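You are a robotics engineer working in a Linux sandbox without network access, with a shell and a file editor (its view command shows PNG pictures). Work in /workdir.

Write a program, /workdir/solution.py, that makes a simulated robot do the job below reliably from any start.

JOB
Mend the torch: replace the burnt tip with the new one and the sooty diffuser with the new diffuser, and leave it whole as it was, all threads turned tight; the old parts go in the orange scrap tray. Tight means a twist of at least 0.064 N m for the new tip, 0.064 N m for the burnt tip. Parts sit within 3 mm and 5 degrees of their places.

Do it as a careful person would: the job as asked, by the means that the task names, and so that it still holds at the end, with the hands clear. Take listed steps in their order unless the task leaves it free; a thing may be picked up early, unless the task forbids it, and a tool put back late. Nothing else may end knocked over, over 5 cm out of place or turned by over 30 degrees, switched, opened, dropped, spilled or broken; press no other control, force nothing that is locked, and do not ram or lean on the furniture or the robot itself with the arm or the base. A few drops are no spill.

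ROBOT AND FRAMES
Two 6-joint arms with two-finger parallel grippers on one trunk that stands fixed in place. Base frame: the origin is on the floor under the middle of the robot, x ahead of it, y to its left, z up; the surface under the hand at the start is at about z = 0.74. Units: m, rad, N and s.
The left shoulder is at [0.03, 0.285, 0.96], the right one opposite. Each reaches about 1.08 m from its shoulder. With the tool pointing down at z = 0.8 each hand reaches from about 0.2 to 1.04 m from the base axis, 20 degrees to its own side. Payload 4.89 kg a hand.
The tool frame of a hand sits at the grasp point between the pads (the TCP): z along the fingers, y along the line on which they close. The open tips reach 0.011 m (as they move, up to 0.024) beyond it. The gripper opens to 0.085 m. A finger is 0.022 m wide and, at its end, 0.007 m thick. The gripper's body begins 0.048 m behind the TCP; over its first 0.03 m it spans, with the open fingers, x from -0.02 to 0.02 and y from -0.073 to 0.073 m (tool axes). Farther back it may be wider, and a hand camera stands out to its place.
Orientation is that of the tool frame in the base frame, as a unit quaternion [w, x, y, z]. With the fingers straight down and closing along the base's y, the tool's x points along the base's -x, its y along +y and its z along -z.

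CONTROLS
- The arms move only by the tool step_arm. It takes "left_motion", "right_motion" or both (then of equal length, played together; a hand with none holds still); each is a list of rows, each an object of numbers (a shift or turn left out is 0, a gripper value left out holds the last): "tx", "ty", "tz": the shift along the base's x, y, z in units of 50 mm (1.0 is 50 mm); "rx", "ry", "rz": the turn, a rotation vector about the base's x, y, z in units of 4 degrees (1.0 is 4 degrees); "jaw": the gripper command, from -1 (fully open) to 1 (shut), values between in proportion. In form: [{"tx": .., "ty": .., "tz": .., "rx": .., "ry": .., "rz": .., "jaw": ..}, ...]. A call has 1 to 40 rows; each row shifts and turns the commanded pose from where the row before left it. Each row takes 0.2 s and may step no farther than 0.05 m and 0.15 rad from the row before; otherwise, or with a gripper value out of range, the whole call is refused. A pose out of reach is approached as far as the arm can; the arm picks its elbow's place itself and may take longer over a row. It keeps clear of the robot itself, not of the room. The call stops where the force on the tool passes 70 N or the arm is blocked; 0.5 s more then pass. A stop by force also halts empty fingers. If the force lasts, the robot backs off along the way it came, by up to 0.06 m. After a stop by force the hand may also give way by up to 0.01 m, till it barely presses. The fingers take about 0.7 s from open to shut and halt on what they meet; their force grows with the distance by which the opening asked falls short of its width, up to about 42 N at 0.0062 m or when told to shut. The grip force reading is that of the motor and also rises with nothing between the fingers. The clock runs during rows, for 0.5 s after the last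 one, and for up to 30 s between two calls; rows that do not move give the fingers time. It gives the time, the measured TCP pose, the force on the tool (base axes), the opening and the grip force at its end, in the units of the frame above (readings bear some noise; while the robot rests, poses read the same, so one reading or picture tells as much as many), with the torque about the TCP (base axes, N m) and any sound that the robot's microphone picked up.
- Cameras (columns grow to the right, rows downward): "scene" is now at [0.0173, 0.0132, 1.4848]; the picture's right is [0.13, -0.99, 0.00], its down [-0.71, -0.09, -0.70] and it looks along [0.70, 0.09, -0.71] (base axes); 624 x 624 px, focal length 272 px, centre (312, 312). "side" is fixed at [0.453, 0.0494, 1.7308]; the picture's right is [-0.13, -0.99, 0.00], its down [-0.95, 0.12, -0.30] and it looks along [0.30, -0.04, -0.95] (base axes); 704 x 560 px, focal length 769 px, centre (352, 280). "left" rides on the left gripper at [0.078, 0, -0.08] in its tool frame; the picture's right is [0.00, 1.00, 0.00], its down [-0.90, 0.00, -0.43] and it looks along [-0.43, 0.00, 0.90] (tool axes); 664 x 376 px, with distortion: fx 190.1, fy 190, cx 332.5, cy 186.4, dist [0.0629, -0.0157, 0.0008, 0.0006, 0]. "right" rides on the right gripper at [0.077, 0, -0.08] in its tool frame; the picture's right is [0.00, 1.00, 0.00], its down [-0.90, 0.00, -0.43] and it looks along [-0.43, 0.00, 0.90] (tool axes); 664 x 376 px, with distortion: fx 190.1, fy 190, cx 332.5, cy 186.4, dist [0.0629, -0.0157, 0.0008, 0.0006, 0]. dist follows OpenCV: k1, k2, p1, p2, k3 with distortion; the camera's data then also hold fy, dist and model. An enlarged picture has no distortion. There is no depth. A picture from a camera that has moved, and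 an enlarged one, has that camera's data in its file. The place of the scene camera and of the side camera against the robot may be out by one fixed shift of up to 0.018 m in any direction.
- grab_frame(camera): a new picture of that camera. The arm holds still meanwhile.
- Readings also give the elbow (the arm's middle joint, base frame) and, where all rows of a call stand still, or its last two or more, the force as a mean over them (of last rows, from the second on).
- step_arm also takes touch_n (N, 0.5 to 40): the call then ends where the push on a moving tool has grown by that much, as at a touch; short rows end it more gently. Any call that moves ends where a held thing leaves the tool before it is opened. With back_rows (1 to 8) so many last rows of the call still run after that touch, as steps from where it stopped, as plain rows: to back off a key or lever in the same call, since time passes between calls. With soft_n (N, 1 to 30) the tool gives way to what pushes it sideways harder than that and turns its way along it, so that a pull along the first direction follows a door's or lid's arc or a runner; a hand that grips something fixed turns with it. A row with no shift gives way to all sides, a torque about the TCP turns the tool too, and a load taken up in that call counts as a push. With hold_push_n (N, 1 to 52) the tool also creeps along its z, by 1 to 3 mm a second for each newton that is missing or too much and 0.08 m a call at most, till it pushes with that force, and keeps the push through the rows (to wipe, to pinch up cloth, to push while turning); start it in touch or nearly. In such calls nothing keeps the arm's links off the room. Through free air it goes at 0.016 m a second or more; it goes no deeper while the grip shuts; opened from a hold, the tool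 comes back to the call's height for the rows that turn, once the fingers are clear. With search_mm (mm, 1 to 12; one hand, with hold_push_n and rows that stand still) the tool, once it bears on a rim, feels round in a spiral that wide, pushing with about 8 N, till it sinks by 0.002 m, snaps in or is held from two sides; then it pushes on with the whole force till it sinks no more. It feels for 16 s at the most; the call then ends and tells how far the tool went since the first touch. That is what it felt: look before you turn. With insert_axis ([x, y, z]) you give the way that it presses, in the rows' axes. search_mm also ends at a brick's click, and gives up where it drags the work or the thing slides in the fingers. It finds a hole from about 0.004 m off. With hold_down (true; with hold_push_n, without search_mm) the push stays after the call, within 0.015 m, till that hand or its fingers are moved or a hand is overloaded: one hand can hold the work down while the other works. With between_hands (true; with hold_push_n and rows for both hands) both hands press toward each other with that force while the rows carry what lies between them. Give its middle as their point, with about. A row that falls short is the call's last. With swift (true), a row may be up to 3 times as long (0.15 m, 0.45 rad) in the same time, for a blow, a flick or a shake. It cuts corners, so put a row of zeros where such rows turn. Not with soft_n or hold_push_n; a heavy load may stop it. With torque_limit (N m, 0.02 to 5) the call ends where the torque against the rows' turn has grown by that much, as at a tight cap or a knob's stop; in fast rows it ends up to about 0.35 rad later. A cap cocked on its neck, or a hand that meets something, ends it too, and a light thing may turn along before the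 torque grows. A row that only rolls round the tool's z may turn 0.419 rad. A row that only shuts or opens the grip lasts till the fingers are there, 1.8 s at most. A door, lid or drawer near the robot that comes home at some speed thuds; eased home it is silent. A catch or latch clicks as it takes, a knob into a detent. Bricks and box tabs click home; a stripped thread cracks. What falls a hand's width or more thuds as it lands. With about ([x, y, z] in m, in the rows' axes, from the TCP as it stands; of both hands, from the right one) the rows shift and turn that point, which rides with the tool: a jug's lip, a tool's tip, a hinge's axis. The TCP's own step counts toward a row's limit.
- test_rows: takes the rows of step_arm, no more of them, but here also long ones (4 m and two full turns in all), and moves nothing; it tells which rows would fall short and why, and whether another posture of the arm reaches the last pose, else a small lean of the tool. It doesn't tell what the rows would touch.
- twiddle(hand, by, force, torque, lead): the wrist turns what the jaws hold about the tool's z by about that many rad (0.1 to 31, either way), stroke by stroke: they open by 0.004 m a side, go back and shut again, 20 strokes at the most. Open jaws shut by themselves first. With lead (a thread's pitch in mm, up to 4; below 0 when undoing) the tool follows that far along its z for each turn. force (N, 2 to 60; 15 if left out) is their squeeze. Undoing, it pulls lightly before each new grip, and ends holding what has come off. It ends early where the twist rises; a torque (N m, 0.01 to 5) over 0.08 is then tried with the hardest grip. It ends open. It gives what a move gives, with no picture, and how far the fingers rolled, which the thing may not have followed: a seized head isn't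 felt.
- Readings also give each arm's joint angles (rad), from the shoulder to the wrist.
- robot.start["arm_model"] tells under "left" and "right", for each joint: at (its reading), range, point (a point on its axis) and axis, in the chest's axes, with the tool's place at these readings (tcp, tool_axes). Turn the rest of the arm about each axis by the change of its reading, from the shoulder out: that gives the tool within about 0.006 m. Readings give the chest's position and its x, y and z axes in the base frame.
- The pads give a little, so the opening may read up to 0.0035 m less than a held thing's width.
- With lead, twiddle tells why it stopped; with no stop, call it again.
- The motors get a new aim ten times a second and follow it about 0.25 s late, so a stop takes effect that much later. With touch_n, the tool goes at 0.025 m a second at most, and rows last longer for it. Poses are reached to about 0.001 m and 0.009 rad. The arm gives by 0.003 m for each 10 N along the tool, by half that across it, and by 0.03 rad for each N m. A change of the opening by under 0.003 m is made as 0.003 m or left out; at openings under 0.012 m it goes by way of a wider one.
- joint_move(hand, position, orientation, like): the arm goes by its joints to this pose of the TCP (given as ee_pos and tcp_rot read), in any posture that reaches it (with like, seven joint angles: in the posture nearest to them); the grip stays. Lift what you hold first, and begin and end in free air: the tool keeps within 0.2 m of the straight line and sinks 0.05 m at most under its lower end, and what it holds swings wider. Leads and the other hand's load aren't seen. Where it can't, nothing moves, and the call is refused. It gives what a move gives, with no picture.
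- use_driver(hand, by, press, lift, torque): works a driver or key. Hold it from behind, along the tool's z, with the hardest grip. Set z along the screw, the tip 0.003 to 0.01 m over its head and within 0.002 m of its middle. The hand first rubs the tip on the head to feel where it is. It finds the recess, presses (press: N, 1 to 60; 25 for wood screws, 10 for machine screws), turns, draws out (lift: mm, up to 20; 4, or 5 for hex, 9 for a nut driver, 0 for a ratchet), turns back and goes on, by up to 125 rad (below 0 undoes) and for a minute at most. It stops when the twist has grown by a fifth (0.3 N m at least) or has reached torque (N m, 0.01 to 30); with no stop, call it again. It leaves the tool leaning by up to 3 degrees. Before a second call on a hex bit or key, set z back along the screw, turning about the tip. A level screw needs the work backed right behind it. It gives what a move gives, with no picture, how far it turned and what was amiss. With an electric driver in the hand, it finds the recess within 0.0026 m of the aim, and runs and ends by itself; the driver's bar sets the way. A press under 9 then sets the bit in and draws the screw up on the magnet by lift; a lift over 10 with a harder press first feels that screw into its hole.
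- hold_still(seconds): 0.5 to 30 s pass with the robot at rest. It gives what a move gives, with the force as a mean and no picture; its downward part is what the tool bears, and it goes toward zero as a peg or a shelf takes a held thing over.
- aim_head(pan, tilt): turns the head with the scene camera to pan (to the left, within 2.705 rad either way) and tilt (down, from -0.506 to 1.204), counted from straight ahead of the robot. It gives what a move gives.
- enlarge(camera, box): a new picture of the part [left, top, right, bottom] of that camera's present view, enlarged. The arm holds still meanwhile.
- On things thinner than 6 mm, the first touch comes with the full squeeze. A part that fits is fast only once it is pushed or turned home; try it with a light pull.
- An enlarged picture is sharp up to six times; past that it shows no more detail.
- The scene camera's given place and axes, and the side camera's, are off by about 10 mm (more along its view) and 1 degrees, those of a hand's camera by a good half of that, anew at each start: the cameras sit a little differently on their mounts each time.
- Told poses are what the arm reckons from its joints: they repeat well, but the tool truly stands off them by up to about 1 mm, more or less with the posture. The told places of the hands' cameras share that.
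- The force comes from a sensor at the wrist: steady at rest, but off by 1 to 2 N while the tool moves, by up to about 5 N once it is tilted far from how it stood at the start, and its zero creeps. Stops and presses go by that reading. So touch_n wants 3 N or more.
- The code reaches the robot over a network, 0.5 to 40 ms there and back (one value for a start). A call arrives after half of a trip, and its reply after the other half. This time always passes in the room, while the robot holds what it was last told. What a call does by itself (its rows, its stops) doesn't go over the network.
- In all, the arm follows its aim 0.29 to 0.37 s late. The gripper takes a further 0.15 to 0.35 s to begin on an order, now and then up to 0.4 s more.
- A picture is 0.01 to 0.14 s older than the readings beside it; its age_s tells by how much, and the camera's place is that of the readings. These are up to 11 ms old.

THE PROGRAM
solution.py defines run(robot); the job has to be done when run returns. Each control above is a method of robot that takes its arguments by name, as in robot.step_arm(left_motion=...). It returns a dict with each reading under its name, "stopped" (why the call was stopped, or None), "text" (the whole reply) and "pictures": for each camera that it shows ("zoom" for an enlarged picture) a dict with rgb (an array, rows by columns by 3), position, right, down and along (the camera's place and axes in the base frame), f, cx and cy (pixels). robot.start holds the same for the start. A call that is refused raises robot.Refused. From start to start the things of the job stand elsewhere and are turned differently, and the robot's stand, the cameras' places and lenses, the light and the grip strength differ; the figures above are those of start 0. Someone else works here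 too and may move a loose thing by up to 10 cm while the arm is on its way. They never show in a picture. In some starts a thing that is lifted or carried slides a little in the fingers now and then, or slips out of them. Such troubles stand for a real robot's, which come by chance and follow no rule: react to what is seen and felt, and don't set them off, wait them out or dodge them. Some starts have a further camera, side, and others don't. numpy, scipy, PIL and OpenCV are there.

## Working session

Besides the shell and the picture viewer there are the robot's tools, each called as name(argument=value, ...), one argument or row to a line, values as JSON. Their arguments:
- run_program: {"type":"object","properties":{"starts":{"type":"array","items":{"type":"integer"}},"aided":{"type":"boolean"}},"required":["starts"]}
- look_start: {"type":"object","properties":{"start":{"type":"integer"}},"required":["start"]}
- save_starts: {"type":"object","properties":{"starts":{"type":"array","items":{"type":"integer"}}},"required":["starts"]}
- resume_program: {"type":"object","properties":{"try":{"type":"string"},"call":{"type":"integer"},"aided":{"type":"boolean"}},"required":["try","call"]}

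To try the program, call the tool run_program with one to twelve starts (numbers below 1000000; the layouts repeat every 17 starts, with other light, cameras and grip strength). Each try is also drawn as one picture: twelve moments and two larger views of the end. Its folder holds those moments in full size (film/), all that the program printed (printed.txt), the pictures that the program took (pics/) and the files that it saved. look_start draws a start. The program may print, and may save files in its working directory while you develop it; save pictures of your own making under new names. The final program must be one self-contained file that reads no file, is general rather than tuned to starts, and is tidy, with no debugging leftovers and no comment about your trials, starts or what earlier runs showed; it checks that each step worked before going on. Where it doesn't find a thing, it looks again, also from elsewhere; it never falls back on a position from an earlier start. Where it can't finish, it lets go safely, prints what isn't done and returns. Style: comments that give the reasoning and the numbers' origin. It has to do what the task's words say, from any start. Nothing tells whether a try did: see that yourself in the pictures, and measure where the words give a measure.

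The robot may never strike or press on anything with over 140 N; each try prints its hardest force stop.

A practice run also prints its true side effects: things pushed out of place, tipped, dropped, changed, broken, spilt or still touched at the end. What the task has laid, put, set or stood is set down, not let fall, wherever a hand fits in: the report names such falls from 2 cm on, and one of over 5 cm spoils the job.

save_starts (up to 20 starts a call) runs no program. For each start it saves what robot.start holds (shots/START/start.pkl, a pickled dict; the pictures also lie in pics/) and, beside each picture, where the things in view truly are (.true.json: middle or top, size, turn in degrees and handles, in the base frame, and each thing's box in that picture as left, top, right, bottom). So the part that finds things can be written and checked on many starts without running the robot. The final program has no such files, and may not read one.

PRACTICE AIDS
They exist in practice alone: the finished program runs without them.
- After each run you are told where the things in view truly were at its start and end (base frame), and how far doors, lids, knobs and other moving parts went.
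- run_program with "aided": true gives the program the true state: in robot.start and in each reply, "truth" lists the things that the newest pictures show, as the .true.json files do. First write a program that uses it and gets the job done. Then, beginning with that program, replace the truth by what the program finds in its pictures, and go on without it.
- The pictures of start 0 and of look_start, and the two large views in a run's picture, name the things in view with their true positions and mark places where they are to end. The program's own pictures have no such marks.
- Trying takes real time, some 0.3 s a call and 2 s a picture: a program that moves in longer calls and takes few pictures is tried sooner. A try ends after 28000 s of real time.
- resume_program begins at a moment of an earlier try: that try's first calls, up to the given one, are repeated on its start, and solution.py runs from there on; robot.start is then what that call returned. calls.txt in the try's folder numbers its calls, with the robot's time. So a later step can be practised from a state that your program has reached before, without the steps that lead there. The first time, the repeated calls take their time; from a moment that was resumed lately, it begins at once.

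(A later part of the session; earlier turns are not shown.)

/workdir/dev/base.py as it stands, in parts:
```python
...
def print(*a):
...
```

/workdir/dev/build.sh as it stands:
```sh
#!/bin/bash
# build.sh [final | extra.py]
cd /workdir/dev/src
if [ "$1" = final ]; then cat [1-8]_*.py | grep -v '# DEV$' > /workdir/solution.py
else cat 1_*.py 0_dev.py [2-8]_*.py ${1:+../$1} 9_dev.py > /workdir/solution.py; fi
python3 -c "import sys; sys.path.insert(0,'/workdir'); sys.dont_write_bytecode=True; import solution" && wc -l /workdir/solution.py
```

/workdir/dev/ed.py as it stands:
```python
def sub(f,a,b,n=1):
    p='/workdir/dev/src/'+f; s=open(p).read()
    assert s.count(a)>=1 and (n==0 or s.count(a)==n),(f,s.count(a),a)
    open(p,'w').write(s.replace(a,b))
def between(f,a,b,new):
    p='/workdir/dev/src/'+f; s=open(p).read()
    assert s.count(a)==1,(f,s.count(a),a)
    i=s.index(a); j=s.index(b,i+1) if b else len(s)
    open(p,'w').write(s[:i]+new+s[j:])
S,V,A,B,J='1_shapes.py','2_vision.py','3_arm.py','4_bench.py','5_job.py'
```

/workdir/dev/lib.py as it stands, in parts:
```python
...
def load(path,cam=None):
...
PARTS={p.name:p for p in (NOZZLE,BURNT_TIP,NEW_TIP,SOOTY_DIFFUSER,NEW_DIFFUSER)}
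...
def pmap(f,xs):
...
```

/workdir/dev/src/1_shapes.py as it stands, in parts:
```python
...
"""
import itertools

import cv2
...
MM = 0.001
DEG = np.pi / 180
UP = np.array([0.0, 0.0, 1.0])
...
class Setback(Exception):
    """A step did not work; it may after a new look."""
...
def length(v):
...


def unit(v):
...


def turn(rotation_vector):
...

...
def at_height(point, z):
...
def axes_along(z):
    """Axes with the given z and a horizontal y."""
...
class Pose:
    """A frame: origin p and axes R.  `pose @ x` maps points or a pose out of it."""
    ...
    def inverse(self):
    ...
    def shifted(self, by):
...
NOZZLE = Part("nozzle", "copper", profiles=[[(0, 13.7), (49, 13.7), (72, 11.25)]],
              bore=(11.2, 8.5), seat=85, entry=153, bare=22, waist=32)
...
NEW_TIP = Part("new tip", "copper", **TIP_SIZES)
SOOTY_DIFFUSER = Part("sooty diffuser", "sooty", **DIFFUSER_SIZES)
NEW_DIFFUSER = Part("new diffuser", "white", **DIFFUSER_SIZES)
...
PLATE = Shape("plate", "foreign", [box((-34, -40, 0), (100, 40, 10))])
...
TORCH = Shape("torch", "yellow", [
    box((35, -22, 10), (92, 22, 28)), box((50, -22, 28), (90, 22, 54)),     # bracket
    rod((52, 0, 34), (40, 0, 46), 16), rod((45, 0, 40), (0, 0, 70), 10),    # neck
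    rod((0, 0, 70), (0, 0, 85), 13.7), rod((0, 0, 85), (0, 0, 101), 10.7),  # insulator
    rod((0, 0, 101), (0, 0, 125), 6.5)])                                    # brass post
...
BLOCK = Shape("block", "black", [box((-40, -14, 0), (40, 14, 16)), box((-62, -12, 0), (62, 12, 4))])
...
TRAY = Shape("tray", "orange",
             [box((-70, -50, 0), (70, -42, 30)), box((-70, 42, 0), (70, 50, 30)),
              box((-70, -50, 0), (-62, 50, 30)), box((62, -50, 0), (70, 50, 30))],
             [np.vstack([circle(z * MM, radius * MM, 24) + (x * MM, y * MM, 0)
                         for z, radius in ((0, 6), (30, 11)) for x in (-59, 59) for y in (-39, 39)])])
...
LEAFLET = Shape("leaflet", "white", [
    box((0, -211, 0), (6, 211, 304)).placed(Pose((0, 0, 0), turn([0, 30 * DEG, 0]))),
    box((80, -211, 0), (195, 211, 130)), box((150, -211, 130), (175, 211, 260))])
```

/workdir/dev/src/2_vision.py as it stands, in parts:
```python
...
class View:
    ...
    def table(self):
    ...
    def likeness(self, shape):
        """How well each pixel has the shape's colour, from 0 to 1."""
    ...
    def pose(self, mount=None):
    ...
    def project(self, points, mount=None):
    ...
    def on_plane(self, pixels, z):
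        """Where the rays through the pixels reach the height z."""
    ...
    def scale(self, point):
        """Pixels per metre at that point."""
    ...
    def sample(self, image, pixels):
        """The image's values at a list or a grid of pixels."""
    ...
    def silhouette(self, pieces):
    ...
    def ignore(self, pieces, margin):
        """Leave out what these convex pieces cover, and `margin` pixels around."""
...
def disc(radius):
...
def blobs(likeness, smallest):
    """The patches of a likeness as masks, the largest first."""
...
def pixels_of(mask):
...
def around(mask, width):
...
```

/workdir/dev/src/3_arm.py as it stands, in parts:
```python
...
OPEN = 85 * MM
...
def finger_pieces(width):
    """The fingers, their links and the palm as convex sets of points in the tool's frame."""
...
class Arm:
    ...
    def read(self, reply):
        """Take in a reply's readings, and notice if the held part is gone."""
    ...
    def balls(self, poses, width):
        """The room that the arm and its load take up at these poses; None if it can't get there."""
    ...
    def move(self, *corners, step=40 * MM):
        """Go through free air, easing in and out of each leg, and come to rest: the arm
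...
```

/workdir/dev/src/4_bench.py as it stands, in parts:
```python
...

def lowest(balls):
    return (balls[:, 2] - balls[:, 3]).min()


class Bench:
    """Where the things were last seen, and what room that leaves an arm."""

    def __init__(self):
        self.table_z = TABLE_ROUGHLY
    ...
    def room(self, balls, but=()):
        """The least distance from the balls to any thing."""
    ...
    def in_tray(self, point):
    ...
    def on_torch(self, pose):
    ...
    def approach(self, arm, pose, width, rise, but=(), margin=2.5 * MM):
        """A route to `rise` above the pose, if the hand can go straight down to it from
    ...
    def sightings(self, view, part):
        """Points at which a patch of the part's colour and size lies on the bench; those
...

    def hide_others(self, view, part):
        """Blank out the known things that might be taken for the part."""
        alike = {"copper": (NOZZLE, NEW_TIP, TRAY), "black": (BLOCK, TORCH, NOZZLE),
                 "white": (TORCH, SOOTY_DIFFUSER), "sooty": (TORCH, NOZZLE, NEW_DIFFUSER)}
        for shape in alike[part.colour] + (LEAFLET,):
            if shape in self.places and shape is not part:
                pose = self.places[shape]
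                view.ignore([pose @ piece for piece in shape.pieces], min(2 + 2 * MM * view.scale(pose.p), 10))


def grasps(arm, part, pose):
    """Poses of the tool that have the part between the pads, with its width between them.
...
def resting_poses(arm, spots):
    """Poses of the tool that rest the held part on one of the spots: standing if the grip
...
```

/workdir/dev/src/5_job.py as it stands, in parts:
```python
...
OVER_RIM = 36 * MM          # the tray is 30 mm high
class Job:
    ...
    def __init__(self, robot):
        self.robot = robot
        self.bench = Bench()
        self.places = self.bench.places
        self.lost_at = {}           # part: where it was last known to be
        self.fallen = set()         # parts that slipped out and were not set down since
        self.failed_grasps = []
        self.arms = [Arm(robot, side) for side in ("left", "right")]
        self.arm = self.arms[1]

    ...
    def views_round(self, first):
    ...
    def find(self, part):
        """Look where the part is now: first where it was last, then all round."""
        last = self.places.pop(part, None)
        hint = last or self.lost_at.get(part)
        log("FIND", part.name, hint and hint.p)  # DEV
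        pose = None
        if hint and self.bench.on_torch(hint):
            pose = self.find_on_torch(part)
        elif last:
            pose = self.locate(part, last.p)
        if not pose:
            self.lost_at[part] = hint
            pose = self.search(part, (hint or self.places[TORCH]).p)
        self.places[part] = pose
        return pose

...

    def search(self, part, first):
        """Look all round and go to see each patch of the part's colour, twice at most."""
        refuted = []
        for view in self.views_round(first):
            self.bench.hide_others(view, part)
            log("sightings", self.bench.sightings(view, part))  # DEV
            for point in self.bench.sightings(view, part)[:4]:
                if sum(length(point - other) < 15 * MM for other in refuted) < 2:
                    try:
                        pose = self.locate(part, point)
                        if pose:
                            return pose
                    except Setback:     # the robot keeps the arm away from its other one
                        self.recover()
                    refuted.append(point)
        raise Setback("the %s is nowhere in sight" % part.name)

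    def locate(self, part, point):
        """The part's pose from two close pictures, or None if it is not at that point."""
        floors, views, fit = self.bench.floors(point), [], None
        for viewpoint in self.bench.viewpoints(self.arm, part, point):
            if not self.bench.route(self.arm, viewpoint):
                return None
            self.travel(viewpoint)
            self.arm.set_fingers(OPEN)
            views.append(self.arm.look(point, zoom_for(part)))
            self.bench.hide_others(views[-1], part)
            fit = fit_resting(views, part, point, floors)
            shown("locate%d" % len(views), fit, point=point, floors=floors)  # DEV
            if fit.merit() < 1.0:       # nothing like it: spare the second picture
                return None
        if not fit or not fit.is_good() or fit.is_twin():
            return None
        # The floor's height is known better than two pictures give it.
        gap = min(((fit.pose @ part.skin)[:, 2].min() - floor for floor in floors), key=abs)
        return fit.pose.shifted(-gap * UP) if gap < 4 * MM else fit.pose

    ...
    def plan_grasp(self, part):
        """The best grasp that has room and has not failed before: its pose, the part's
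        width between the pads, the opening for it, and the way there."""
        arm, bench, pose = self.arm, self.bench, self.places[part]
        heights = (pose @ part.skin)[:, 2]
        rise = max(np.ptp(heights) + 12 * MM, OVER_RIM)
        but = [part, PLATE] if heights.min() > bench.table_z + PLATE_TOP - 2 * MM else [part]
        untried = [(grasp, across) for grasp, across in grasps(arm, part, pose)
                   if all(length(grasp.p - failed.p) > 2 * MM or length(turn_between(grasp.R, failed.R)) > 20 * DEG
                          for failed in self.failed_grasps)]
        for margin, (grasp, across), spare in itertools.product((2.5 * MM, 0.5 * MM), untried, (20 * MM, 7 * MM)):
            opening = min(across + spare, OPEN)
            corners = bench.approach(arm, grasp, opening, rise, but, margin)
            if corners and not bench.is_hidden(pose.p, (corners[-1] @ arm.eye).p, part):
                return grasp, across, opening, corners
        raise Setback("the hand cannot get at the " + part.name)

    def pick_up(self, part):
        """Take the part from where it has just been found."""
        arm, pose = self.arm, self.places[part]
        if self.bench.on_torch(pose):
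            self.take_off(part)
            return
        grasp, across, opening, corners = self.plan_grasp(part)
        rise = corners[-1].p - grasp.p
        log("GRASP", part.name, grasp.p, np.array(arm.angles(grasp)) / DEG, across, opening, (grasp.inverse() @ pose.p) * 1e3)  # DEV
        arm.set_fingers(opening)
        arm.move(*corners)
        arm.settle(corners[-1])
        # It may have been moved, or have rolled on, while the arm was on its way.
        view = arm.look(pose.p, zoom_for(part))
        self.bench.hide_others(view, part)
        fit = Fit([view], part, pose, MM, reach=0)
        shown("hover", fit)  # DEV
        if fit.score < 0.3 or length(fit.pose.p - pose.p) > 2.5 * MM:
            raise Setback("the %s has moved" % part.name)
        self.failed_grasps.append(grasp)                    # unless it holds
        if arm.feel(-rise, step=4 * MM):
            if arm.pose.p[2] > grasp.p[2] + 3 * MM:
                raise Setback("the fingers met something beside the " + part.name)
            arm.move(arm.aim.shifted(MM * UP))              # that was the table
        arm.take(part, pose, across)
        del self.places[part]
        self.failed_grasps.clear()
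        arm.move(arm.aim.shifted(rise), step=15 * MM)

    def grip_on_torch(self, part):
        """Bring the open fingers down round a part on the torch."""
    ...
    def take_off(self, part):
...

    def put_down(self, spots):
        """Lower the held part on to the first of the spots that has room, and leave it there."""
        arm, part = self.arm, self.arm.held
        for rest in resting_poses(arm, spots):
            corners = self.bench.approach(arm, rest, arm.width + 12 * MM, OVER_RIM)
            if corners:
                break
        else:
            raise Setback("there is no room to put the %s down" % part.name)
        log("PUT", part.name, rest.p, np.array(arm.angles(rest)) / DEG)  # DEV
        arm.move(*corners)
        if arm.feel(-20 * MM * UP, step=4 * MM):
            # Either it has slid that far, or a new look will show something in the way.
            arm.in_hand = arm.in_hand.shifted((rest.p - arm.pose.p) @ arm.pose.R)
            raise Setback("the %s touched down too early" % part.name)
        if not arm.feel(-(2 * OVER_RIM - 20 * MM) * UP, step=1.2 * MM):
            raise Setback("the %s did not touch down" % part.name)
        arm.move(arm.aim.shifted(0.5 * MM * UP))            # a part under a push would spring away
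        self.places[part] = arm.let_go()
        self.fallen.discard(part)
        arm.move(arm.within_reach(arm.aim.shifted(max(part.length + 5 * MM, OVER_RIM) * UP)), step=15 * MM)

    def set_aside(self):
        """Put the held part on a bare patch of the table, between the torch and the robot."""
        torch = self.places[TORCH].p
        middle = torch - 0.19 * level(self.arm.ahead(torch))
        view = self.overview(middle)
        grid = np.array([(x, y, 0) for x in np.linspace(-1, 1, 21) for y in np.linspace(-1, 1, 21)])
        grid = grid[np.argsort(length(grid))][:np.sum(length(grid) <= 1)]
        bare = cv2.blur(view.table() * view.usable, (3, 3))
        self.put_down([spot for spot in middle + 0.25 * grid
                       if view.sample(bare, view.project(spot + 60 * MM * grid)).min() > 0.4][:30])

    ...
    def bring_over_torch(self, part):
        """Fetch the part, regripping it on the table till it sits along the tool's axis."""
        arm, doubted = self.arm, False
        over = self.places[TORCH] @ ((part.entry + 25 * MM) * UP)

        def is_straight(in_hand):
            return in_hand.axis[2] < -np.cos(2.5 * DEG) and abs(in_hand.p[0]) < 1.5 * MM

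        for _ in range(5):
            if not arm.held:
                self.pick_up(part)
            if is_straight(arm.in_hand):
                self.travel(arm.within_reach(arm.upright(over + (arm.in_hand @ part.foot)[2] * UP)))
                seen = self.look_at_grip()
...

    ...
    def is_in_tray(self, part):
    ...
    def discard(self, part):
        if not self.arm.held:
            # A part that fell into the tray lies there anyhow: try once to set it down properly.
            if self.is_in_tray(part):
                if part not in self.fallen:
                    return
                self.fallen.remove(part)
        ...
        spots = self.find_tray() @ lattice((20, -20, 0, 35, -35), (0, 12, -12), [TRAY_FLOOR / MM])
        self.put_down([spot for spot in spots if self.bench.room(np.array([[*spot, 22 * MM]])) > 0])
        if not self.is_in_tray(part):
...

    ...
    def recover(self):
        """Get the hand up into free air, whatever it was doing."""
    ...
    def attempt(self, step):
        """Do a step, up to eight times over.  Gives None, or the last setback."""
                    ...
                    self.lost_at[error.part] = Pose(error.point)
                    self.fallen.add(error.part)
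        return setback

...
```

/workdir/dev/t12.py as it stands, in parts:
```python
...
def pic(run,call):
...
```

```bash
cd /workdir/dev; cat > t15.py <<'E'
exec(open('/workdir/dev/t12.py').read().split("CASES=")[0])
def log(*a): pass
from numpy import array
SH=dict(PARTS,torch=TORCH,plate=PLATE,leaflet=LEAFLET,tray=TRAY,block=BLOCK)
vec=lambda s:np.array(s.split(),float)
def cases(run):
    L=open('/workdir/runs/%s/log.txt'%run).read().split('\n'); pl={}; part=None
    for i,l in enumerate(L):
        if 'SURVEY' in l:
            pl={SH[k]:Pose(p,turn(y*DEG*UP)) for k,(p,y) in eval(l.split('SURVEY')[1]).items()}; tz=pl[TORCH].p[2]
        m=re.search(r'TRAY \[(.*?)\] (-?\d+)',l)
        if m: pl[TRAY]=Pose(vec(m[1]),turn(int(m[2])*DEG*UP))
        m=re.search(r'FIND ([a-z ]+) ',l)
        if m: part=PARTS[m[1]]; pl.pop(part,None)
        m=re.search(r'locate2 ([a-z ]+) \[(.*?)\] axis \[(.*?)\] score (\S+) sharp (\S+)',l)
        if m and float(m[5])>.6 and float(m[4])>.15: pl[PARTS[m[1]]]=Pose(vec(m[2]),axes_along(unit(vec(m[3]))))
        m=re.search(r'#(\d+)\] sightings',l)
        if m:
            t=next((x for x in (re.search(r' %s \[(.*?)\].*vs truth \[(.*?)\]'%part.name,k) for k in L[i:]) if x),None)
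            if t: yield run,int(m[1]),part.name,vec(t[1])-vec(t[2])*1e-3,{k.name:v for k,v in pl.items() if k is not part},tz
def one(c):
    run,call,name,truth,pl,tz=c; part=PARTS[name]
    v=load(pic(run,call)); b=Bench(); b.table_z=tz; b.places={SH[k]:p for k,p in pl.items()}
    eye=Pose((.0775,0,-.08),Rotation.from_matrix(np.array([[0,1,0],[-.9,0,-.43],[-.43,0,.9]]).T).as_matrix())
    v.ignore([(v.told@eye.inverse())@x for x in finger_pieces(OPEN)],1); b.hide_others(v,part)
    m=v.silhouette([Pose(truth)@x for x in SOOTY_DIFFUSER.pieces])>0
    if m.sum()<10 or v.usable[m].mean()<.8: return None
    s=b.sightings(v,part); r=[i for i,p in enumerate(s) if length((p-truth)[:2])<.022]
    return name,run,call,r[0] if r else -1,len(s),round(length(truth-v.pose().p),2),b.in_tray(truth),truth
if __name__=='__main__':
    C=[]
    for d in sorted(glob.glob('/workdir/runs/01[46]_*')):
        seen={}
        for c in cases(os.path.basename(d)):
            k=(c[2],tuple(c[3].round(2))); seen[k]=seen.get(k,0)+1
            if seen[k]<=4: C.append(c)
    R=[r for r in pmap(one,C) if r]; pickle.dump(R,open('/tmp/t15.pkl','wb'))
    import collections
    for n in PARTS: print(n,collections.Counter(r[3] for r in R if r[0]==n))
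    for r in R:
        if r[3]<0 or r[3]>3: print(r)
E
time python3 t15.py
```

```text
Traceback (most recent call last):
  File "/workdir/dev/t15.py", line 34, in <module>
    for c in cases(os.path.basename(d)):
             ~~~~~^^^^^^^^^^^^^^^^^^^^^
  File "/workdir/dev/t15.py", line 10, in cases
    pl={SH[k]:Pose(p,turn(y*DEG*UP)) for k,(p,y) in eval(l.split('SURVEY')[1]).items()}; tz=pl[TORCH].p[2]
                                                    ~~~~^^^^^^^^^^^^^^^^^^^^^^
  File "<string>", line 1
    {'torch': (array([ 0.7346, -0.0501,  0.7392]), 90), 'plate': (array([ 0.7346, -0.0501,  0.7392]), 90), 'nozzle': (array([ 0.7346, -0.0501,  0.8602]), 90), 'leaflet': (array([0.8701, 0.0043, 0.74  ]), 7), 'burnt tip': (array([ 0.7346, -0.0501,  0.8737]), 90), 'sooty diffuser': (array([ 0.7346, -0.0501,  0.8511]), 90), 'tray': (array([0.6233, 0.1367, 0.7392]), 73), 'block': (array([ 0.7741, -0.2503,  0.7392]), 90)} [0.966  0.0153 0.74  ]
                                                                                                                                                                                                                                                                                                                                                                                                                                      ^^^^^^^^^^^^^
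SyntaxError: invalid syntax. Perhaps you forgot a comma?

real	0m0.583s
user	0m0.731s
sys	0m0.052s
```

```bash
cd /workdir/dev; sed -i "s/eval(l.split('SURVEY')\[1\])/eval(l.split('SURVEY')[1].split('}')[0]+'}')/" t15.py; time python3 t15.py
```

```text
nozzle Counter({0: 18, -1: 4, 1: 1})
burnt tip Counter({0: 10, 1: 5, 2: 4, -1: 3, 4: 2, 3: 1})
new tip Counter({0: 39, 1: 2})
sooty diffuser Counter({0: 13, -1: 11, 1: 11, 2: 2, 5: 2, 3: 1})
new diffuser Counter({0: 37, -1: 5})
('new diffuser', '014_start114', 34, -1, 1, np.float64(0.3), np.False_, array([ 0.563, -0.11 ,  0.751]))
('sooty diffuser', '014_start116', 135, -1, 3, np.float64(0.29), np.True_, array([0.714, 0.056, 0.754]))
('sooty diffuser', '014_start116', 143, -1, 1, np.float64(0.52), np.True_, array([0.714, 0.056, 0.754]))
('sooty diffuser', '014_start116', 155, -1, 2, np.float64(0.41), np.True_, array([0.714, 0.056, 0.754]))
('burnt tip', '014_start118', 92, 4, 8, np.float64(0.31), np.False_, array([0.677, 0.14 , 0.758]))
('burnt tip', '014_start118', 107, -1, 2, np.float64(0.5), np.False_, array([0.677, 0.14 , 0.758]))
('new diffuser', '014_start118', 231, -1, 0, np.float64(1.56), np.False_, array([0.008, 0.929, 0.01 ]))
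('new diffuser', '014_start118', 233, -1, 0, np.float64(1.74), np.False_, array([0.008, 0.929, 0.01 ]))
('new diffuser', '014_start118', 237, -1, 2, np.float64(1.55), np.False_, array([0.008, 0.929, 0.01 ]))
('sooty diffuser', '014_start120', 146, -1, 1, np.float64(0.34), np.False_, array([0.821, 0.044, 0.75 ]))
('nozzle', '014_start122', 623, -1, 1, np.float64(0.58), np.False_, array([ 0.352, -0.159,  0.754]))
('nozzle', '016_start115', 76, -1, 1, np.float64(0.18), np.False_, array([ 0.786, -0.001,  0.873]))
('nozzle', '016_start115', 84, -1, 1, np.float64(0.28), np.False_, array([ 0.786, -0.001,  0.873]))
('sooty diffuser', '016_start116', 146, -1, 2, np.float64(0.5), np.True_, array([0.735, 0.039, 0.755]))
('sooty diffuser', '016_start116', 158, -1, 3, np.float64(0.4), np.True_, array([0.735, 0.039, 0.755]))
('burnt tip', '016_start120', 124, -1, 4, np.float64(0.49), np.True_, array([0.732, 0.052, 0.75 ]))
('burnt tip', '016_start120', 139, -1, 2, np.float64(0.31), np.True_, array([0.732, 0.052, 0.75 ]))
('new diffuser', '016_start120', 240, -1, 0, np.float64(0.35), np.False_, array([ 0.729, -0.109,  0.751]))
('sooty diffuser', '016_start121', 123, -1, 1, np.float64(1.36), np.False_, array([ 0.082, -0.658,  0.01 ]))
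('sooty diffuser', '016_start121', 127, -1, 7, np.float64(1.47), np.False_, array([ 0.082, -0.658,  0.01 ]))
('sooty diffuser', '016_start124', 138, 5, 6, np.float64(0.37), np.False_, array([ 0.811, -0.102,  0.751]))
('sooty diffuser', '016_start126', 197, -1, 1, np.float64(0.55), np.True_, array([0.666, 0.161, 0.755]))
('nozzle', '016_start127', 315, -1, 1, np.float64(0.41), np.False_, array([0.3  , 0.102, 0.754]))
('sooty diffuser', '016_start128', 153, -1, 4, np.float64(0.35), np.True_, array([0.647, 0.259, 0.753]))
('sooty diffuser', '016_start128', 159, -1, 3, np.float64(0.59), np.True_, array([0.647, 0.259, 0.753]))
('sooty diffuser', '016_start128', 167, 5, 6, np.float64(0.45), np.True_, array([0.647, 0.259, 0.753]))
('burnt tip', '016_start135', 95, 4, 7, np.float64(0.48), np.False_, array([ 0.465, -0.018,  0.746]))
real	0m13.988s
user	0m21.812s
sys	0m5.151s
```

```bash
cd /workdir/dev; cat > t16.py <<'E'
exec(open('/workdir/dev/t12.py').read().split("CASES=")[0])
R=pickle.load(open('/tmp/t15.pkl','rb'))
import collections
G=collections.defaultdict(list)
for r in R: G[r[0],r[1],tuple(r[7].round(2))].append((r[3],r[5]))
for k,v in G.items():
    if not any(0<=a<4 for a,_ in v) or k[0][0]=='s': print(k[:2],np.array(k[2]),[(a,float(b)) for a,b in v])
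ims=[]
for name,run,call,rank,n,d,_,p in R:
    if rank>=0 or d>.42 or p[2]>.8: continue
    v=load(pic(run,call)); c=v.project(p); h=int(.06*v.scale(p)); print(name,run,call)
    def crop(im): return cv2.resize(cv2.getRectSubPix(np.ascontiguousarray(im),(2*h,2*h),tuple(c)),(200,200),interpolation=cv2.INTER_NEAREST)
    g=lambda x:cv2.cvtColor(np.uint8(np.clip(x,0,1)*255),cv2.COLOR_GRAY2BGR)
    ims.append(np.vstack([crop(np.uint8(255*(v.picture['rgb'][:,:,::-1]/255)**.6)),crop(g(v.likeness(PARTS[name]))),crop(g(v.likeness(PARTS[name])>.5))]))
cv2.imwrite('/tmp/b.png',np.hstack(ims))
E
python3 t16.py
```

```text
('sooty diffuser', '014_start114') [0.63 0.13 0.76] [(0, 0.29)]
('sooty diffuser', '014_start116') [0.71 0.06 0.75] [(-1, 0.29), (-1, 0.52), (1, 0.28), (-1, 0.41)]
('sooty diffuser', '014_start117') [0.74 0.1  0.75] [(0, 0.31)]
('burnt tip', '014_start118') [0.68 0.14 0.76] [(4, 0.31), (-1, 0.5)]
('sooty diffuser', '014_start118') [0.59 0.06 0.75] [(2, 0.29)]
('sooty diffuser', '014_start118') [0.58 0.06 0.75] [(1, 0.47), (0, 0.31)]
('new diffuser', '014_start118') [0.01 0.93 0.01] [(-1, 1.56), (-1, 1.74), (-1, 1.55)]
('sooty diffuser', '014_start119') [0.66 0.23 0.76] [(0, 0.29)]
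('sooty diffuser', '014_start120') [0.82 0.04 0.75] [(-1, 0.34)]
('sooty diffuser', '014_start122') [0.7  0.14 0.76] [(0, 0.3)]
('nozzle', '016_start115') [ 0.79 -0.    0.87] [(-1, 0.18), (-1, 0.28)]
('sooty diffuser', '016_start116') [0.74 0.04 0.76] [(0, 0.29), (-1, 0.5), (1, 0.28), (-1, 0.4)]
('sooty diffuser', '016_start116') [0.74 0.04 0.75] [(1, 0.43), (1, 0.35), (0, 0.29)]
('sooty diffuser', '016_start120') [0.9  0.02 0.75] [(1, 0.39)]
('sooty diffuser', '016_start121') [ 0.08 -0.66  0.01] [(-1, 1.36), (-1, 1.47)]
('sooty diffuser', '016_start124') [ 0.81 -0.1   0.75] [(5, 0.37), (1, 0.33)]
('sooty diffuser', '016_start124') [ 0.81 -0.11  0.75] [(2, 0.31)]
('sooty diffuser', '016_start125') [0.8  0.08 0.75] [(0, 0.3)]
('sooty diffuser', '016_start126') [ 0.57 -0.13  0.75] [(1, 0.42)]
('sooty diffuser', '016_start126') [0.63 0.01 0.75] [(0, 0.29)]
('sooty diffuser', '016_start126') [0.67 0.16 0.76] [(0, 0.29), (-1, 0.55), (0, 0.28), (1, 0.41)]
('sooty diffuser', '016_start127') [0.63 0.16 0.75] [(0, 0.3)]
('sooty diffuser', '016_start128') [0.65 0.26 0.75] [(-1, 0.35), (-1, 0.59), (3, 0.29), (5, 0.45)]
('sooty diffuser', '016_start129') [0.73 0.07 0.76] [(0, 0.29)]
('sooty diffuser', '016_start135') [0.66 0.12 0.75] [(1, 0.32), (1, 0.31)]
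new diffuser 014_start114 34
sooty diffuser 014_start116 135
sooty diffuser 014_start116 155
sooty diffuser 014_start120 146
sooty diffuser 016_start116 158
burnt tip 016_start120 139
new diffuser 016_start120 240
nozzle 016_start127 315
sooty diffuser 016_start128 153
```

View /tmp/b.png

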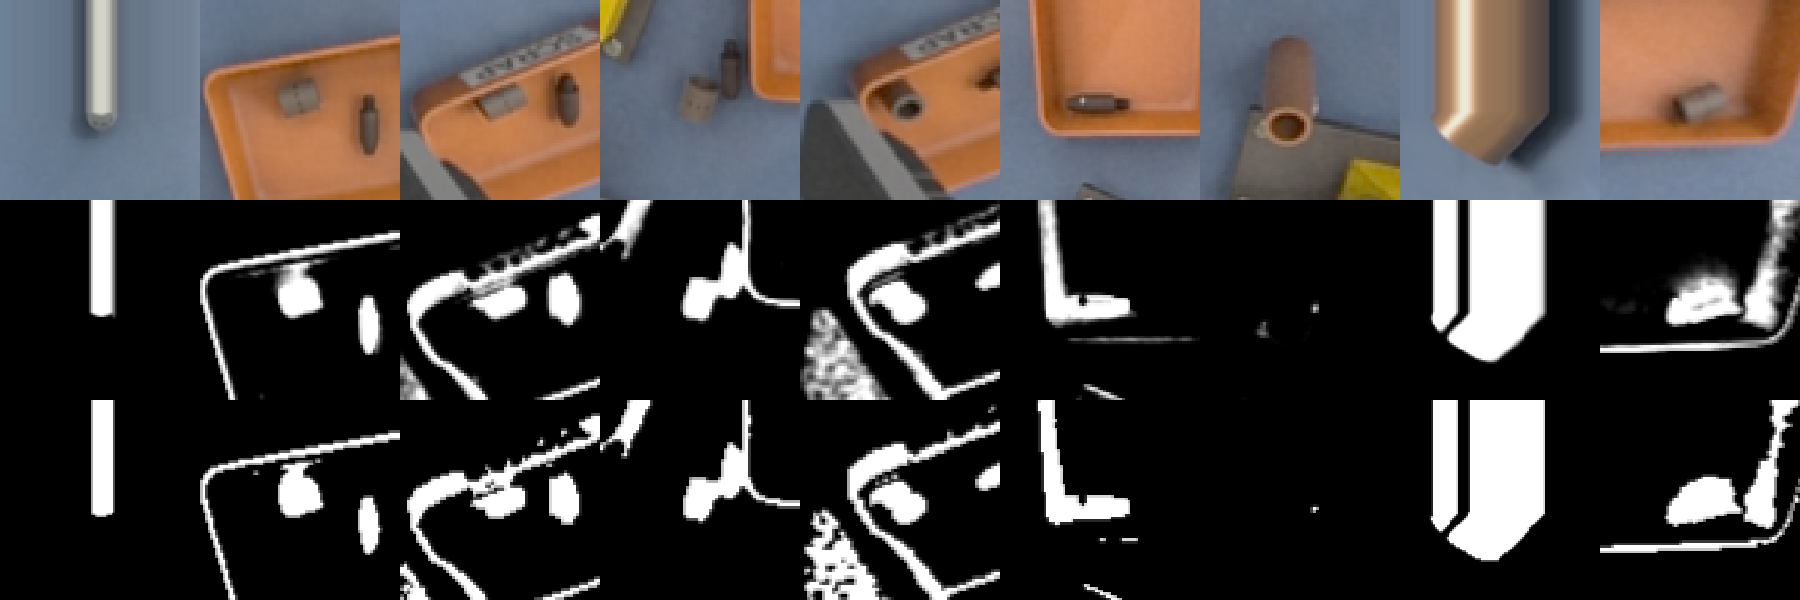

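```bash
cd /workdir/dev; cat > t17.py <<'E'
src=open('/workdir/dev/t15.py').read().split("if __name__")
exec(src[0])
P=dict(k=3.0,w=1.5,thr=.25,dist=1.0)
def sightings(self, view, part):
    size = np.sqrt(2 * part.radius * part.length)
    steps = np.arange(-0.5, 0.5, size / 8)
    grid = at_height(view.pose().p, self.table_z + part.length / 3) + np.dstack(np.meshgrid(steps, steps, 0))
    pixels = view.project(grid)
    seen = view.sample(np.pad(view.usable[1:-1, 1:-1], 1), pixels)
    def plan(image, width):
        return cv2.GaussianBlur(view.sample(np.float32(image), pixels) * seen, (0, 0), width)
    ground = np.maximum(view.table(), view.silhouette(
        [self.places[shape] @ piece for shape in (PLATE, TRAY) for piece in shape.pieces]))
    like=view.likeness(part)
    spot = plan(like, 2.5) - P['w'] * plan(like, 2.5*P['k'])
    peaks = (spot == cv2.dilate(spot, disc(6))) & (spot > P['thr']) & (plan(ground, 8) > 0.3)
    rating = spot[peaks] - P['dist']*length(grid[peaks] - view.pose().p)
    return list(grid[peaks][np.argsort(-rating)])
C=[]
for d in sorted(glob.glob('/workdir/runs/01[46]_*')):
    seen={}
    for c in cases(os.path.basename(d)):
        k=(c[2],tuple(c[3].round(2))); seen[k]=seen.get(k,0)+1
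        if seen[k]<=4 and .7<c[3][2]<.8: C.append(c)
import collections
def rep(tag):
    R=[r for r in pmap(one,C) if r]; print(tag)
    for n in PARTS: print('   ',n,sorted(collections.Counter(r[3] for r in R if r[0]==n).items()),'mean n %.1f'%np.mean([r[4] for r in R if r[0]==n]))
    return R
rep('old')
Bench.sightings=sightings
for p in eval(sys.argv[1]):
    P.update(p); R=rep(P)
for r in R:
    if r[3]<0 or r[3]>3: print(r)
E
time python3 t17.py "[dict(thr=.25),dict(thr=.15),dict(w=1,thr=.25),dict(w=1.5,k=4,thr=.25)]"
```

```text
old
    nozzle [(-1, 2), (0, 18), (1, 1)] mean n 1.1
    burnt tip [(-1, 3), (0, 10), (1, 5), (2, 4), (3, 1), (4, 2)] mean n 5.0
    new tip [(0, 39), (1, 2)] mean n 1.3
    sooty diffuser [(-1, 9), (0, 13), (1, 11), (2, 2), (3, 1), (5, 2)] mean n 3.9
    new diffuser [(-1, 2), (0, 37)] mean n 2.2
{'k': 3.0, 'w': 1.5, 'thr': 0.25, 'dist': 1.0}
    nozzle [(-1, 1), (0, 19), (1, 1)] mean n 1.1
    burnt tip [(-1, 3), (0, 8), (1, 3), (2, 8), (3, 1), (4, 2)] mean n 4.1
    new tip [(-1, 2), (0, 35), (1, 3), (2, 1)] mean n 1.2
    sooty diffuser [(-1, 5), (0, 23), (1, 3), (2, 4), (3, 2), (4, 1)] mean n 6.3
    new diffuser [(-1, 14), (0, 24), (5, 1)] mean n 2.2
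{'k': 3.0, 'w': 1.5, 'thr': 0.15, 'dist': 1.0}
    nozzle [(-1, 1), (0, 19), (1, 1)] mean n 1.2
    burnt tip [(-1, 1), (0, 8), (1, 3), (2, 8), (3, 1), (4, 3), (5, 1)] mean n 6.3
    new tip [(-1, 2), (0, 35), (1, 3), (2, 1)] mean n 1.3
    sooty diffuser [(-1, 5), (0, 23), (1, 2), (2, 3), (3, 4), (4, 1)] mean n 9.4
    new diffuser [(-1, 2), (0, 35), (1, 1), (6, 1)] mean n 4.8
{'k': 3.0, 'w': 1, 'thr': 0.25, 'dist': 1.0}
    nozzle [(-1, 1), (0, 20)] mean n 1.1
    burnt tip [(-1, 2), (0, 4), (1, 3), (2, 10), (3, 4), (4, 2)] mean n 5.5
    new tip [(-1, 2), (0, 35), (1, 3), (2, 1)] mean n 1.2
    sooty diffuser [(-1, 2), (0, 22), (1, 7), (2, 2), (3, 2), (4, 2), (9, 1)] mean n 8.6
    new diffuser [(-1, 3), (0, 33), (2, 2), (4, 1)] mean n 3.6
{'k': 4, 'w': 1.5, 'thr': 0.25, 'dist': 1.0}
    nozzle [(-1, 1), (0, 20)] mean n 1.1
    burnt tip [(-1, 3), (0, 4), (1, 4), (2, 9), (3, 4), (4, 1)] mean n 5.0
    new tip [(-1, 2), (0, 35), (1, 3), (2, 1)] mean n 1.2
    sooty diffuser [(-1, 2), (0, 22), (1, 6), (3, 5), (4, 2), (9, 1)] mean n 7.8
    new diffuser [(-1, 2), (0, 35), (1, 1), (4, 1)] mean n 3.3
('new diffuser', '014_start114', 34, -1, 4, np.float64(0.3), np.False_, array([ 0.563, -0.11 ,  0.751]))
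('new diffuser', '014_start114', 40, 4, 8, np.float64(0.39), np.False_, array([ 0.563, -0.11 ,  0.751]))
('sooty diffuser', '014_start116', 143, -1, 6, np.float64(0.52), np.True_, array([0.714, 0.056, 0.754]))
('burnt tip', '014_start117', 91, -1, 5, np.float64(0.3), np.True_, array([0.716, 0.188, 0.762]))
('new tip', '014_start118', 30, -1, 1, np.float64(0.36), np.False_, array([ 0.722, -0.035,  0.768]))
('burnt tip', '014_start118', 92, 4, 5, np.float64(0.31), np.False_, array([0.677, 0.14 , 0.758]))
('burnt tip', '014_start118', 107, -1, 9, np.float64(0.5), np.False_, array([0.677, 0.14 , 0.758]))
('sooty diffuser', '016_start116', 146, 4, 7, np.float64(0.5), np.True_, array([0.735, 0.039, 0.755]))
('burnt tip', '016_start120', 147, -1, 4, np.float64(0.4), np.True_, array([0.732, 0.052, 0.75 ]))
('new diffuser', '016_start120', 240, -1, 0, np.float64(0.35), np.False_, array([ 0.729, -0.109,  0.751]))
('sooty diffuser', '016_start126', 197, -1, 3, np.float64(0.55), np.True_, array([0.666, 0.161, 0.755]))
('sooty diffuser', '016_start126', 213, 4, 7, np.float64(0.41), np.True_, array([0.666, 0.161, 0.755]))
('nozzle', '016_start127', 315, -1, 2, np.float64(0.41), np.False_, array([0.3  , 0.102, 0.754]))
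('sooty diffuser', '016_start128', 159, 9, 10, np.float64(0.59), np.True_, array([0.647, 0.259, 0.753]))
('new tip', '016_start135', 30, -1, 1, np.float64(0.37), np.False_, array([ 0.722, -0.035,  0.768]))
real	1m1.014s
user	1m41.178s
sys	0m18.609s
```

```bash
cd /workdir/dev; python3 - <<'E'
s=open('t17.py').read()
i=s.index('P=dict'); j=s.index('C=[]')
s=s[:i]+'''P=dict(n=3,dist=.1,w=1)
def sightings(self, view, part):
    ground = np.maximum(view.table(), view.silhouette(
        [self.places[shape] @ piece for shape in (PLATE, TRAY) for piece in shape.pieces]))
    top_area, side_area = np.pi * part.radius ** 2, 2 * part.radius * part.length
    rated = []
    like=view.likeness(part)
    for n in P['n']:
      for blob in itertools.islice(blobs(cv2.morphologyEx(like,cv2.MORPH_OPEN,np.ones((n,n))), 12), 40):
        point = view.on_plane(pixels_of(blob).mean(axis=0), self.table_z + part.length / 3)
        area = blob.sum() / view.scale(point) ** 2
        if 0.4 * top_area < area < 2 * (top_area + side_area) and ground[around(blob, 5)].mean() > 0.3:
            rated.append((abs(np.log(area / side_area)) + length(point - view.pose().p) / P['dist'] - P['w']*like[blob>0].mean(), point))
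    points = [point for _, point in sorted(rated, key=lambda sighting: sighting[0])]
    return [p for i,p in enumerate(points) if all(length(p-q)>.012 for q in points[:i])]
'''+s[j:]
open('t17.py','w').write(s)
E
time python3 t17.py "[dict(n=(1,3),w=0),dict(n=(3,)),dict(n=(1,4)),dict(n=(1,3),w=5),dict(n=(1,3,5),w=10),dict(n=(1,3,5),w=5)]"
```

```text
old
    nozzle [(-1, 2), (0, 18), (1, 1)] mean n 1.1
    burnt tip [(-1, 3), (0, 10), (1, 5), (2, 4), (3, 1), (4, 2)] mean n 5.0
    new tip [(0, 39), (1, 2)] mean n 1.3
    sooty diffuser [(-1, 9), (0, 13), (1, 11), (2, 2), (3, 1), (5, 2)] mean n 3.9
    new diffuser [(-1, 2), (0, 37)] mean n 2.2
{'n': (1, 3), 'dist': 0.1, 'w': 0}
    nozzle [(-1, 2), (0, 18), (1, 1)] mean n 1.1
    burnt tip [(-1, 3), (0, 11), (1, 3), (2, 3), (3, 2), (4, 1), (5, 1), (6, 1)] mean n 6.2
    new tip [(0, 39), (1, 2)] mean n 1.3
    sooty diffuser [(-1, 5), (0, 13), (1, 7), (2, 3), (3, 3), (4, 3), (5, 2), (7, 1), (9, 1)] mean n 5.7
    new diffuser [(-1, 2), (0, 37)] mean n 2.5
{'n': (3,), 'dist': 0.1, 'w': 0}
    nozzle [(-1, 2), (0, 18), (1, 1)] mean n 1.1
    burnt tip [(-1, 3), (0, 12), (1, 5), (2, 2), (3, 3)] mean n 4.0
    new tip [(0, 39), (1, 2)] mean n 1.2
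    sooty diffuser [(-1, 5), (0, 14), (1, 7), (2, 3), (3, 3), (4, 3), (5, 1), (6, 1), (8, 1)] mean n 4.9
    new diffuser [(-1, 4), (0, 35)] mean n 1.3
{'n': (1, 4), 'dist': 0.1, 'w': 0}
    nozzle [(-1, 2), (0, 18), (1, 1)] mean n 1.1
    burnt tip [(-1, 3), (0, 11), (1, 4), (2, 2), (3, 3), (4, 2)] mean n 6.0
    new tip [(0, 38), (1, 3)] mean n 1.3
    sooty diffuser [(-1, 4), (0, 12), (1, 10), (2, 4), (3, 4), (4, 2), (8, 2)] mean n 6.1
    new diffuser [(-1, 2), (0, 37)] mean n 2.2
{'n': (1, 3), 'dist': 0.1, 'w': 5}
    nozzle [(-1, 2), (0, 18), (1, 1)] mean n 1.1
    burnt tip [(-1, 3), (0, 17), (1, 3), (2, 1), (4, 1)] mean n 6.2
    new tip [(0, 38), (1, 3)] mean n 1.3
    sooty diffuser [(-1, 5), (0, 15), (1, 9), (2, 3), (3, 3), (4, 1), (5, 2)] mean n 5.7
    new diffuser [(-1, 2), (0, 37)] mean n 2.5
{'n': (1, 3, 5), 'dist': 0.1, 'w': 10}
    nozzle [(-1, 2), (0, 18), (1, 1)] mean n 1.1
    burnt tip [(-1, 2), (0, 16), (1, 3), (2, 2), (3, 1), (4, 1)] mean n 6.8
    new tip [(0, 38), (1, 3)] mean n 1.3
    sooty diffuser [(-1, 3), (0, 16), (1, 8), (2, 5), (3, 4), (4, 1), (5, 1)] mean n 7.0
    new diffuser [(-1, 2), (0, 36), (1, 1)] mean n 2.6
{'n': (1, 3, 5), 'dist': 0.1, 'w': 5}
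    nozzle [(-1, 2), (0, 18), (1, 1)] mean n 1.1
    burnt tip [(-1, 2), (0, 15), (1, 4), (2, 1), (4, 2), (6, 1)] mean n 6.8
    new tip [(0, 38), (1, 3)] mean n 1.3
    sooty diffuser [(-1, 3), (0, 14), (1, 10), (2, 5), (3, 4), (5, 1), (7, 1)] mean n 7.0
    new diffuser [(-1, 2), (0, 37)] mean n 2.6
('new diffuser', '014_start114', 34, -1, 2, np.float64(0.3), np.False_, array([ 0.563, -0.11 ,  0.751]))
('sooty diffuser', '014_start116', 143, -1, 1, np.float64(0.52), np.True_, array([0.714, 0.056, 0.754]))
('burnt tip', '014_start118', 107, -1, 6, np.float64(0.5), np.False_, array([0.677, 0.14 , 0.758]))
('nozzle', '014_start122', 623, -1, 1, np.float64(0.58), np.False_, array([ 0.352, -0.159,  0.754]))
('sooty diffuser', '016_start116', 146, -1, 2, np.float64(0.5), np.True_, array([0.735, 0.039, 0.755]))
('burnt tip', '016_start120', 124, 6, 10, np.float64(0.49), np.True_, array([0.732, 0.052, 0.75 ]))
('burnt tip', '016_start120', 139, -1, 2, np.float64(0.31), np.True_, array([0.732, 0.052, 0.75 ]))
('burnt tip', '016_start120', 147, 4, 6, np.float64(0.4), np.True_, array([0.732, 0.052, 0.75 ]))
('new diffuser', '016_start120', 240, -1, 0, np.float64(0.35), np.False_, array([ 0.729, -0.109,  0.751]))
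('sooty diffuser', '016_start126', 197, -1, 1, np.float64(0.55), np.True_, array([0.666, 0.161, 0.755]))
('nozzle', '016_start127', 315, -1, 1, np.float64(0.41), np.False_, array([0.3  , 0.102, 0.754]))
('sooty diffuser', '016_start128', 153, 7, 14, np.float64(0.35), np.True_, array([0.647, 0.259, 0.753]))
('sooty diffuser', '016_start128', 167, 5, 10, np.float64(0.45), np.True_, array([0.647, 0.259, 0.753]))
('burnt tip', '016_start135', 95, 4, 9, np.float64(0.48), np.False_, array([ 0.465, -0.018,  0.746]))
real	1m31.128s
user	2m30.613s
sys	0m28.286s
```

```bash
cd /workdir/dev; cat > e.py <<'E'
from ed import *
between(B,"    def sightings(","    def hide_others",'''    def sightings(self, view, part):
        """Points at which a patch of the part's colour and size lies on the bench; those
        that are near, pure in colour and just the right size come first."""
        ground = np.maximum(view.table(), view.silhouette(
            [self.places[shape] @ piece for shape in (PLATE, TRAY) for piece in shape.pieces]))
        top_area, side_area = np.pi * part.radius ** 2, 2 * part.radius * part.length
        likeness, rated = view.likeness(part), []
        for thinnest in (1, 3, 5):      # pixels; a rim or a shadow may tie a patch to others
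            shaved = cv2.morphologyEx(likeness, cv2.MORPH_OPEN, np.ones((thinnest, thinnest)))
            for blob in itertools.islice(blobs(shaved, 12), 40):
                point = view.on_plane(pixels_of(blob).mean(axis=0), self.table_z + part.length / 3)
                area = blob.sum() / view.scale(point) ** 2
                if 0.4 * top_area < area < 2 * (top_area + side_area) and ground[around(blob, 5)].mean() > 0.3:
                    rated.append((length(point - view.pose().p) - likeness[blob > 0].mean()
                                  + 0.1 * abs(np.log(area / side_area)), point))
        points = [point for _, point in sorted(rated, key=lambda sighting: sighting[0])]
        return [point for i, point in enumerate(points) if not count_near(point, points[:i])]

''')
sub(B,'''def lowest(balls):
    return (balls[:, 2] - balls[:, 3]).min()
''','''def lowest(balls):
    return (balls[:, 2] - balls[:, 3]).min()


def count_near(point, others):
    """How many of the other sightings are of the same thing."""
    return sum(length(point - other) < 13 * MM for other in others)
''')
between(J,"    def search(","    def locate(",'''    def search(self, part, first):
        """Look all round and go to see the likeliest patches, each of them twice at most."""
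        refuted = []
        for view in self.views_round(first):
            self.bench.hide_others(view, part)
            points = [point for point in self.bench.sightings(view, part) if count_near(point, refuted) < 2]
            log("sightings", points)  # DEV
            for point in points[:4]:
                try:
                    pose = self.locate(part, point)
                    if pose:
                        return pose
                except Setback:     # the robot keeps the arm away from its other one
                    self.recover()
                refuted.append(point)
        raise Setback("the %s is nowhere in sight" % part.name)

''')
# 1
sub(J,"        self.fallen = set()         # parts that slipped out and were not set down since\n","")
sub(J,"        self.fallen.discard(part)\n","")
sub(J,"                    self.fallen.add(error.part)\n","")
between(J,"            # A part that fell into the tray","            self.pick_up(part)\n        spots","""            if self.is_in_tray(part):
                return
""")
# 4
sub(J,'''        """Look where the part is now: first where it was last, then all round."""''','''        """Look where the part is now: first where it was last, then all round.  One that
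        has slipped out of the fingers may have dropped back on to the torch."""''')
sub(J,"        if hint and self.bench.on_torch(hint):\n","        if hint and (not last or self.bench.on_torch(last)):\n")
# 3
sub(J,'''        width between the pads, the opening for it, and the way there."""''','''        width between the pads, the opening for it, and the way there; or None."""''')
between(J,'''        raise Setback("the hand cannot get at the " + part.name)''','''        rise = corners[-1].p - grasp.p''','''        return None

    def pick_up(self, part):
        """Take the part from where it has just been found."""
        if self.bench.on_torch(self.places[part]):
            self.take_off(part)
        elif not self.take_up(part):
            self.clear_round(part)
            raise Setback("the hand cannot get at the " + part.name)

    def clear_round(self, part):
        """Set aside the loose parts that are within a hand's width of this one."""
        for other in (NOZZLE, NEW_TIP, NEW_DIFFUSER):
            pose = other is not part and self.places.get(other)
            if pose and length(pose.p - self.places[part].p) < 0.1 and not self.bench.on_torch(pose):
                self.find(other)
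                try:
                    self.take_up(other)
                finally:
                    self.attempt(self.free_hand)

    def take_up(self, part):
        """Lift the part off the bench.  Tells whether there was room for the hand."""
        arm, pose, plan = self.arm, self.places[part], self.plan_grasp(part)
        if not plan:
            return False
        grasp, across, opening, corners = plan
''')
sub(J,'''        arm.move(arm.aim.shifted(rise), step=15 * MM)
''','''        arm.move(arm.aim.shifted(rise), step=15 * MM)
        return True
''')
# 2
between(J,"    def put_down(","        else:\n            raise Setback(\"there is no room to put",'''    def can_regrip(self, rest):
        """Whether the best grasp will have ample room once the part is left by that pose."""
        empty = copy.copy(self.arm)
        part, empty.held = empty.held, None
        grasp, across = next(grasps(empty, part, rest @ empty.in_hand))
        return self.bench.approach(empty, grasp, across + 20 * MM, OVER_RIM, margin=10 * MM)

    def put_down(self, spots, for_good):
        """Lower the held part on to the first of the spots that has room, and leave it there."""
        arm, part = self.arm, self.arm.held
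        for anyhow, rest in itertools.product((for_good, True), resting_poses(arm, spots)):
            corners = (anyhow or self.can_regrip(rest)) and self.bench.approach(
                arm, rest, arm.width + 12 * MM, OVER_RIM)
            if corners:
                break
''')
sub(J,'''        self.put_down([spot for spot in middle + 0.25 * grid
                       if view.sample(bare, view.project(spot + 60 * MM * grid)).min() > 0.4][:30])''','''        spots = [spot for spot in middle + 0.25 * grid
                 if view.sample(bare, view.project(spot + 60 * MM * grid)).min() > 0.4]
        self.put_down(spots[:30], for_good=False)''')
sub(J,'''        self.put_down([spot for spot in spots if self.bench.room(np.array([[*spot, 22 * MM]])) > 0])''','''        self.put_down([spot for spot in spots if self.bench.room(np.array([[*spot, 22 * MM]])) > 0], for_good=True)''')
sub(S,"import itertools\n","import copy\nimport itertools\n")
E
python3 e.py; ./build.sh x4.py
```

```text
1773 /workdir/solution.py
```

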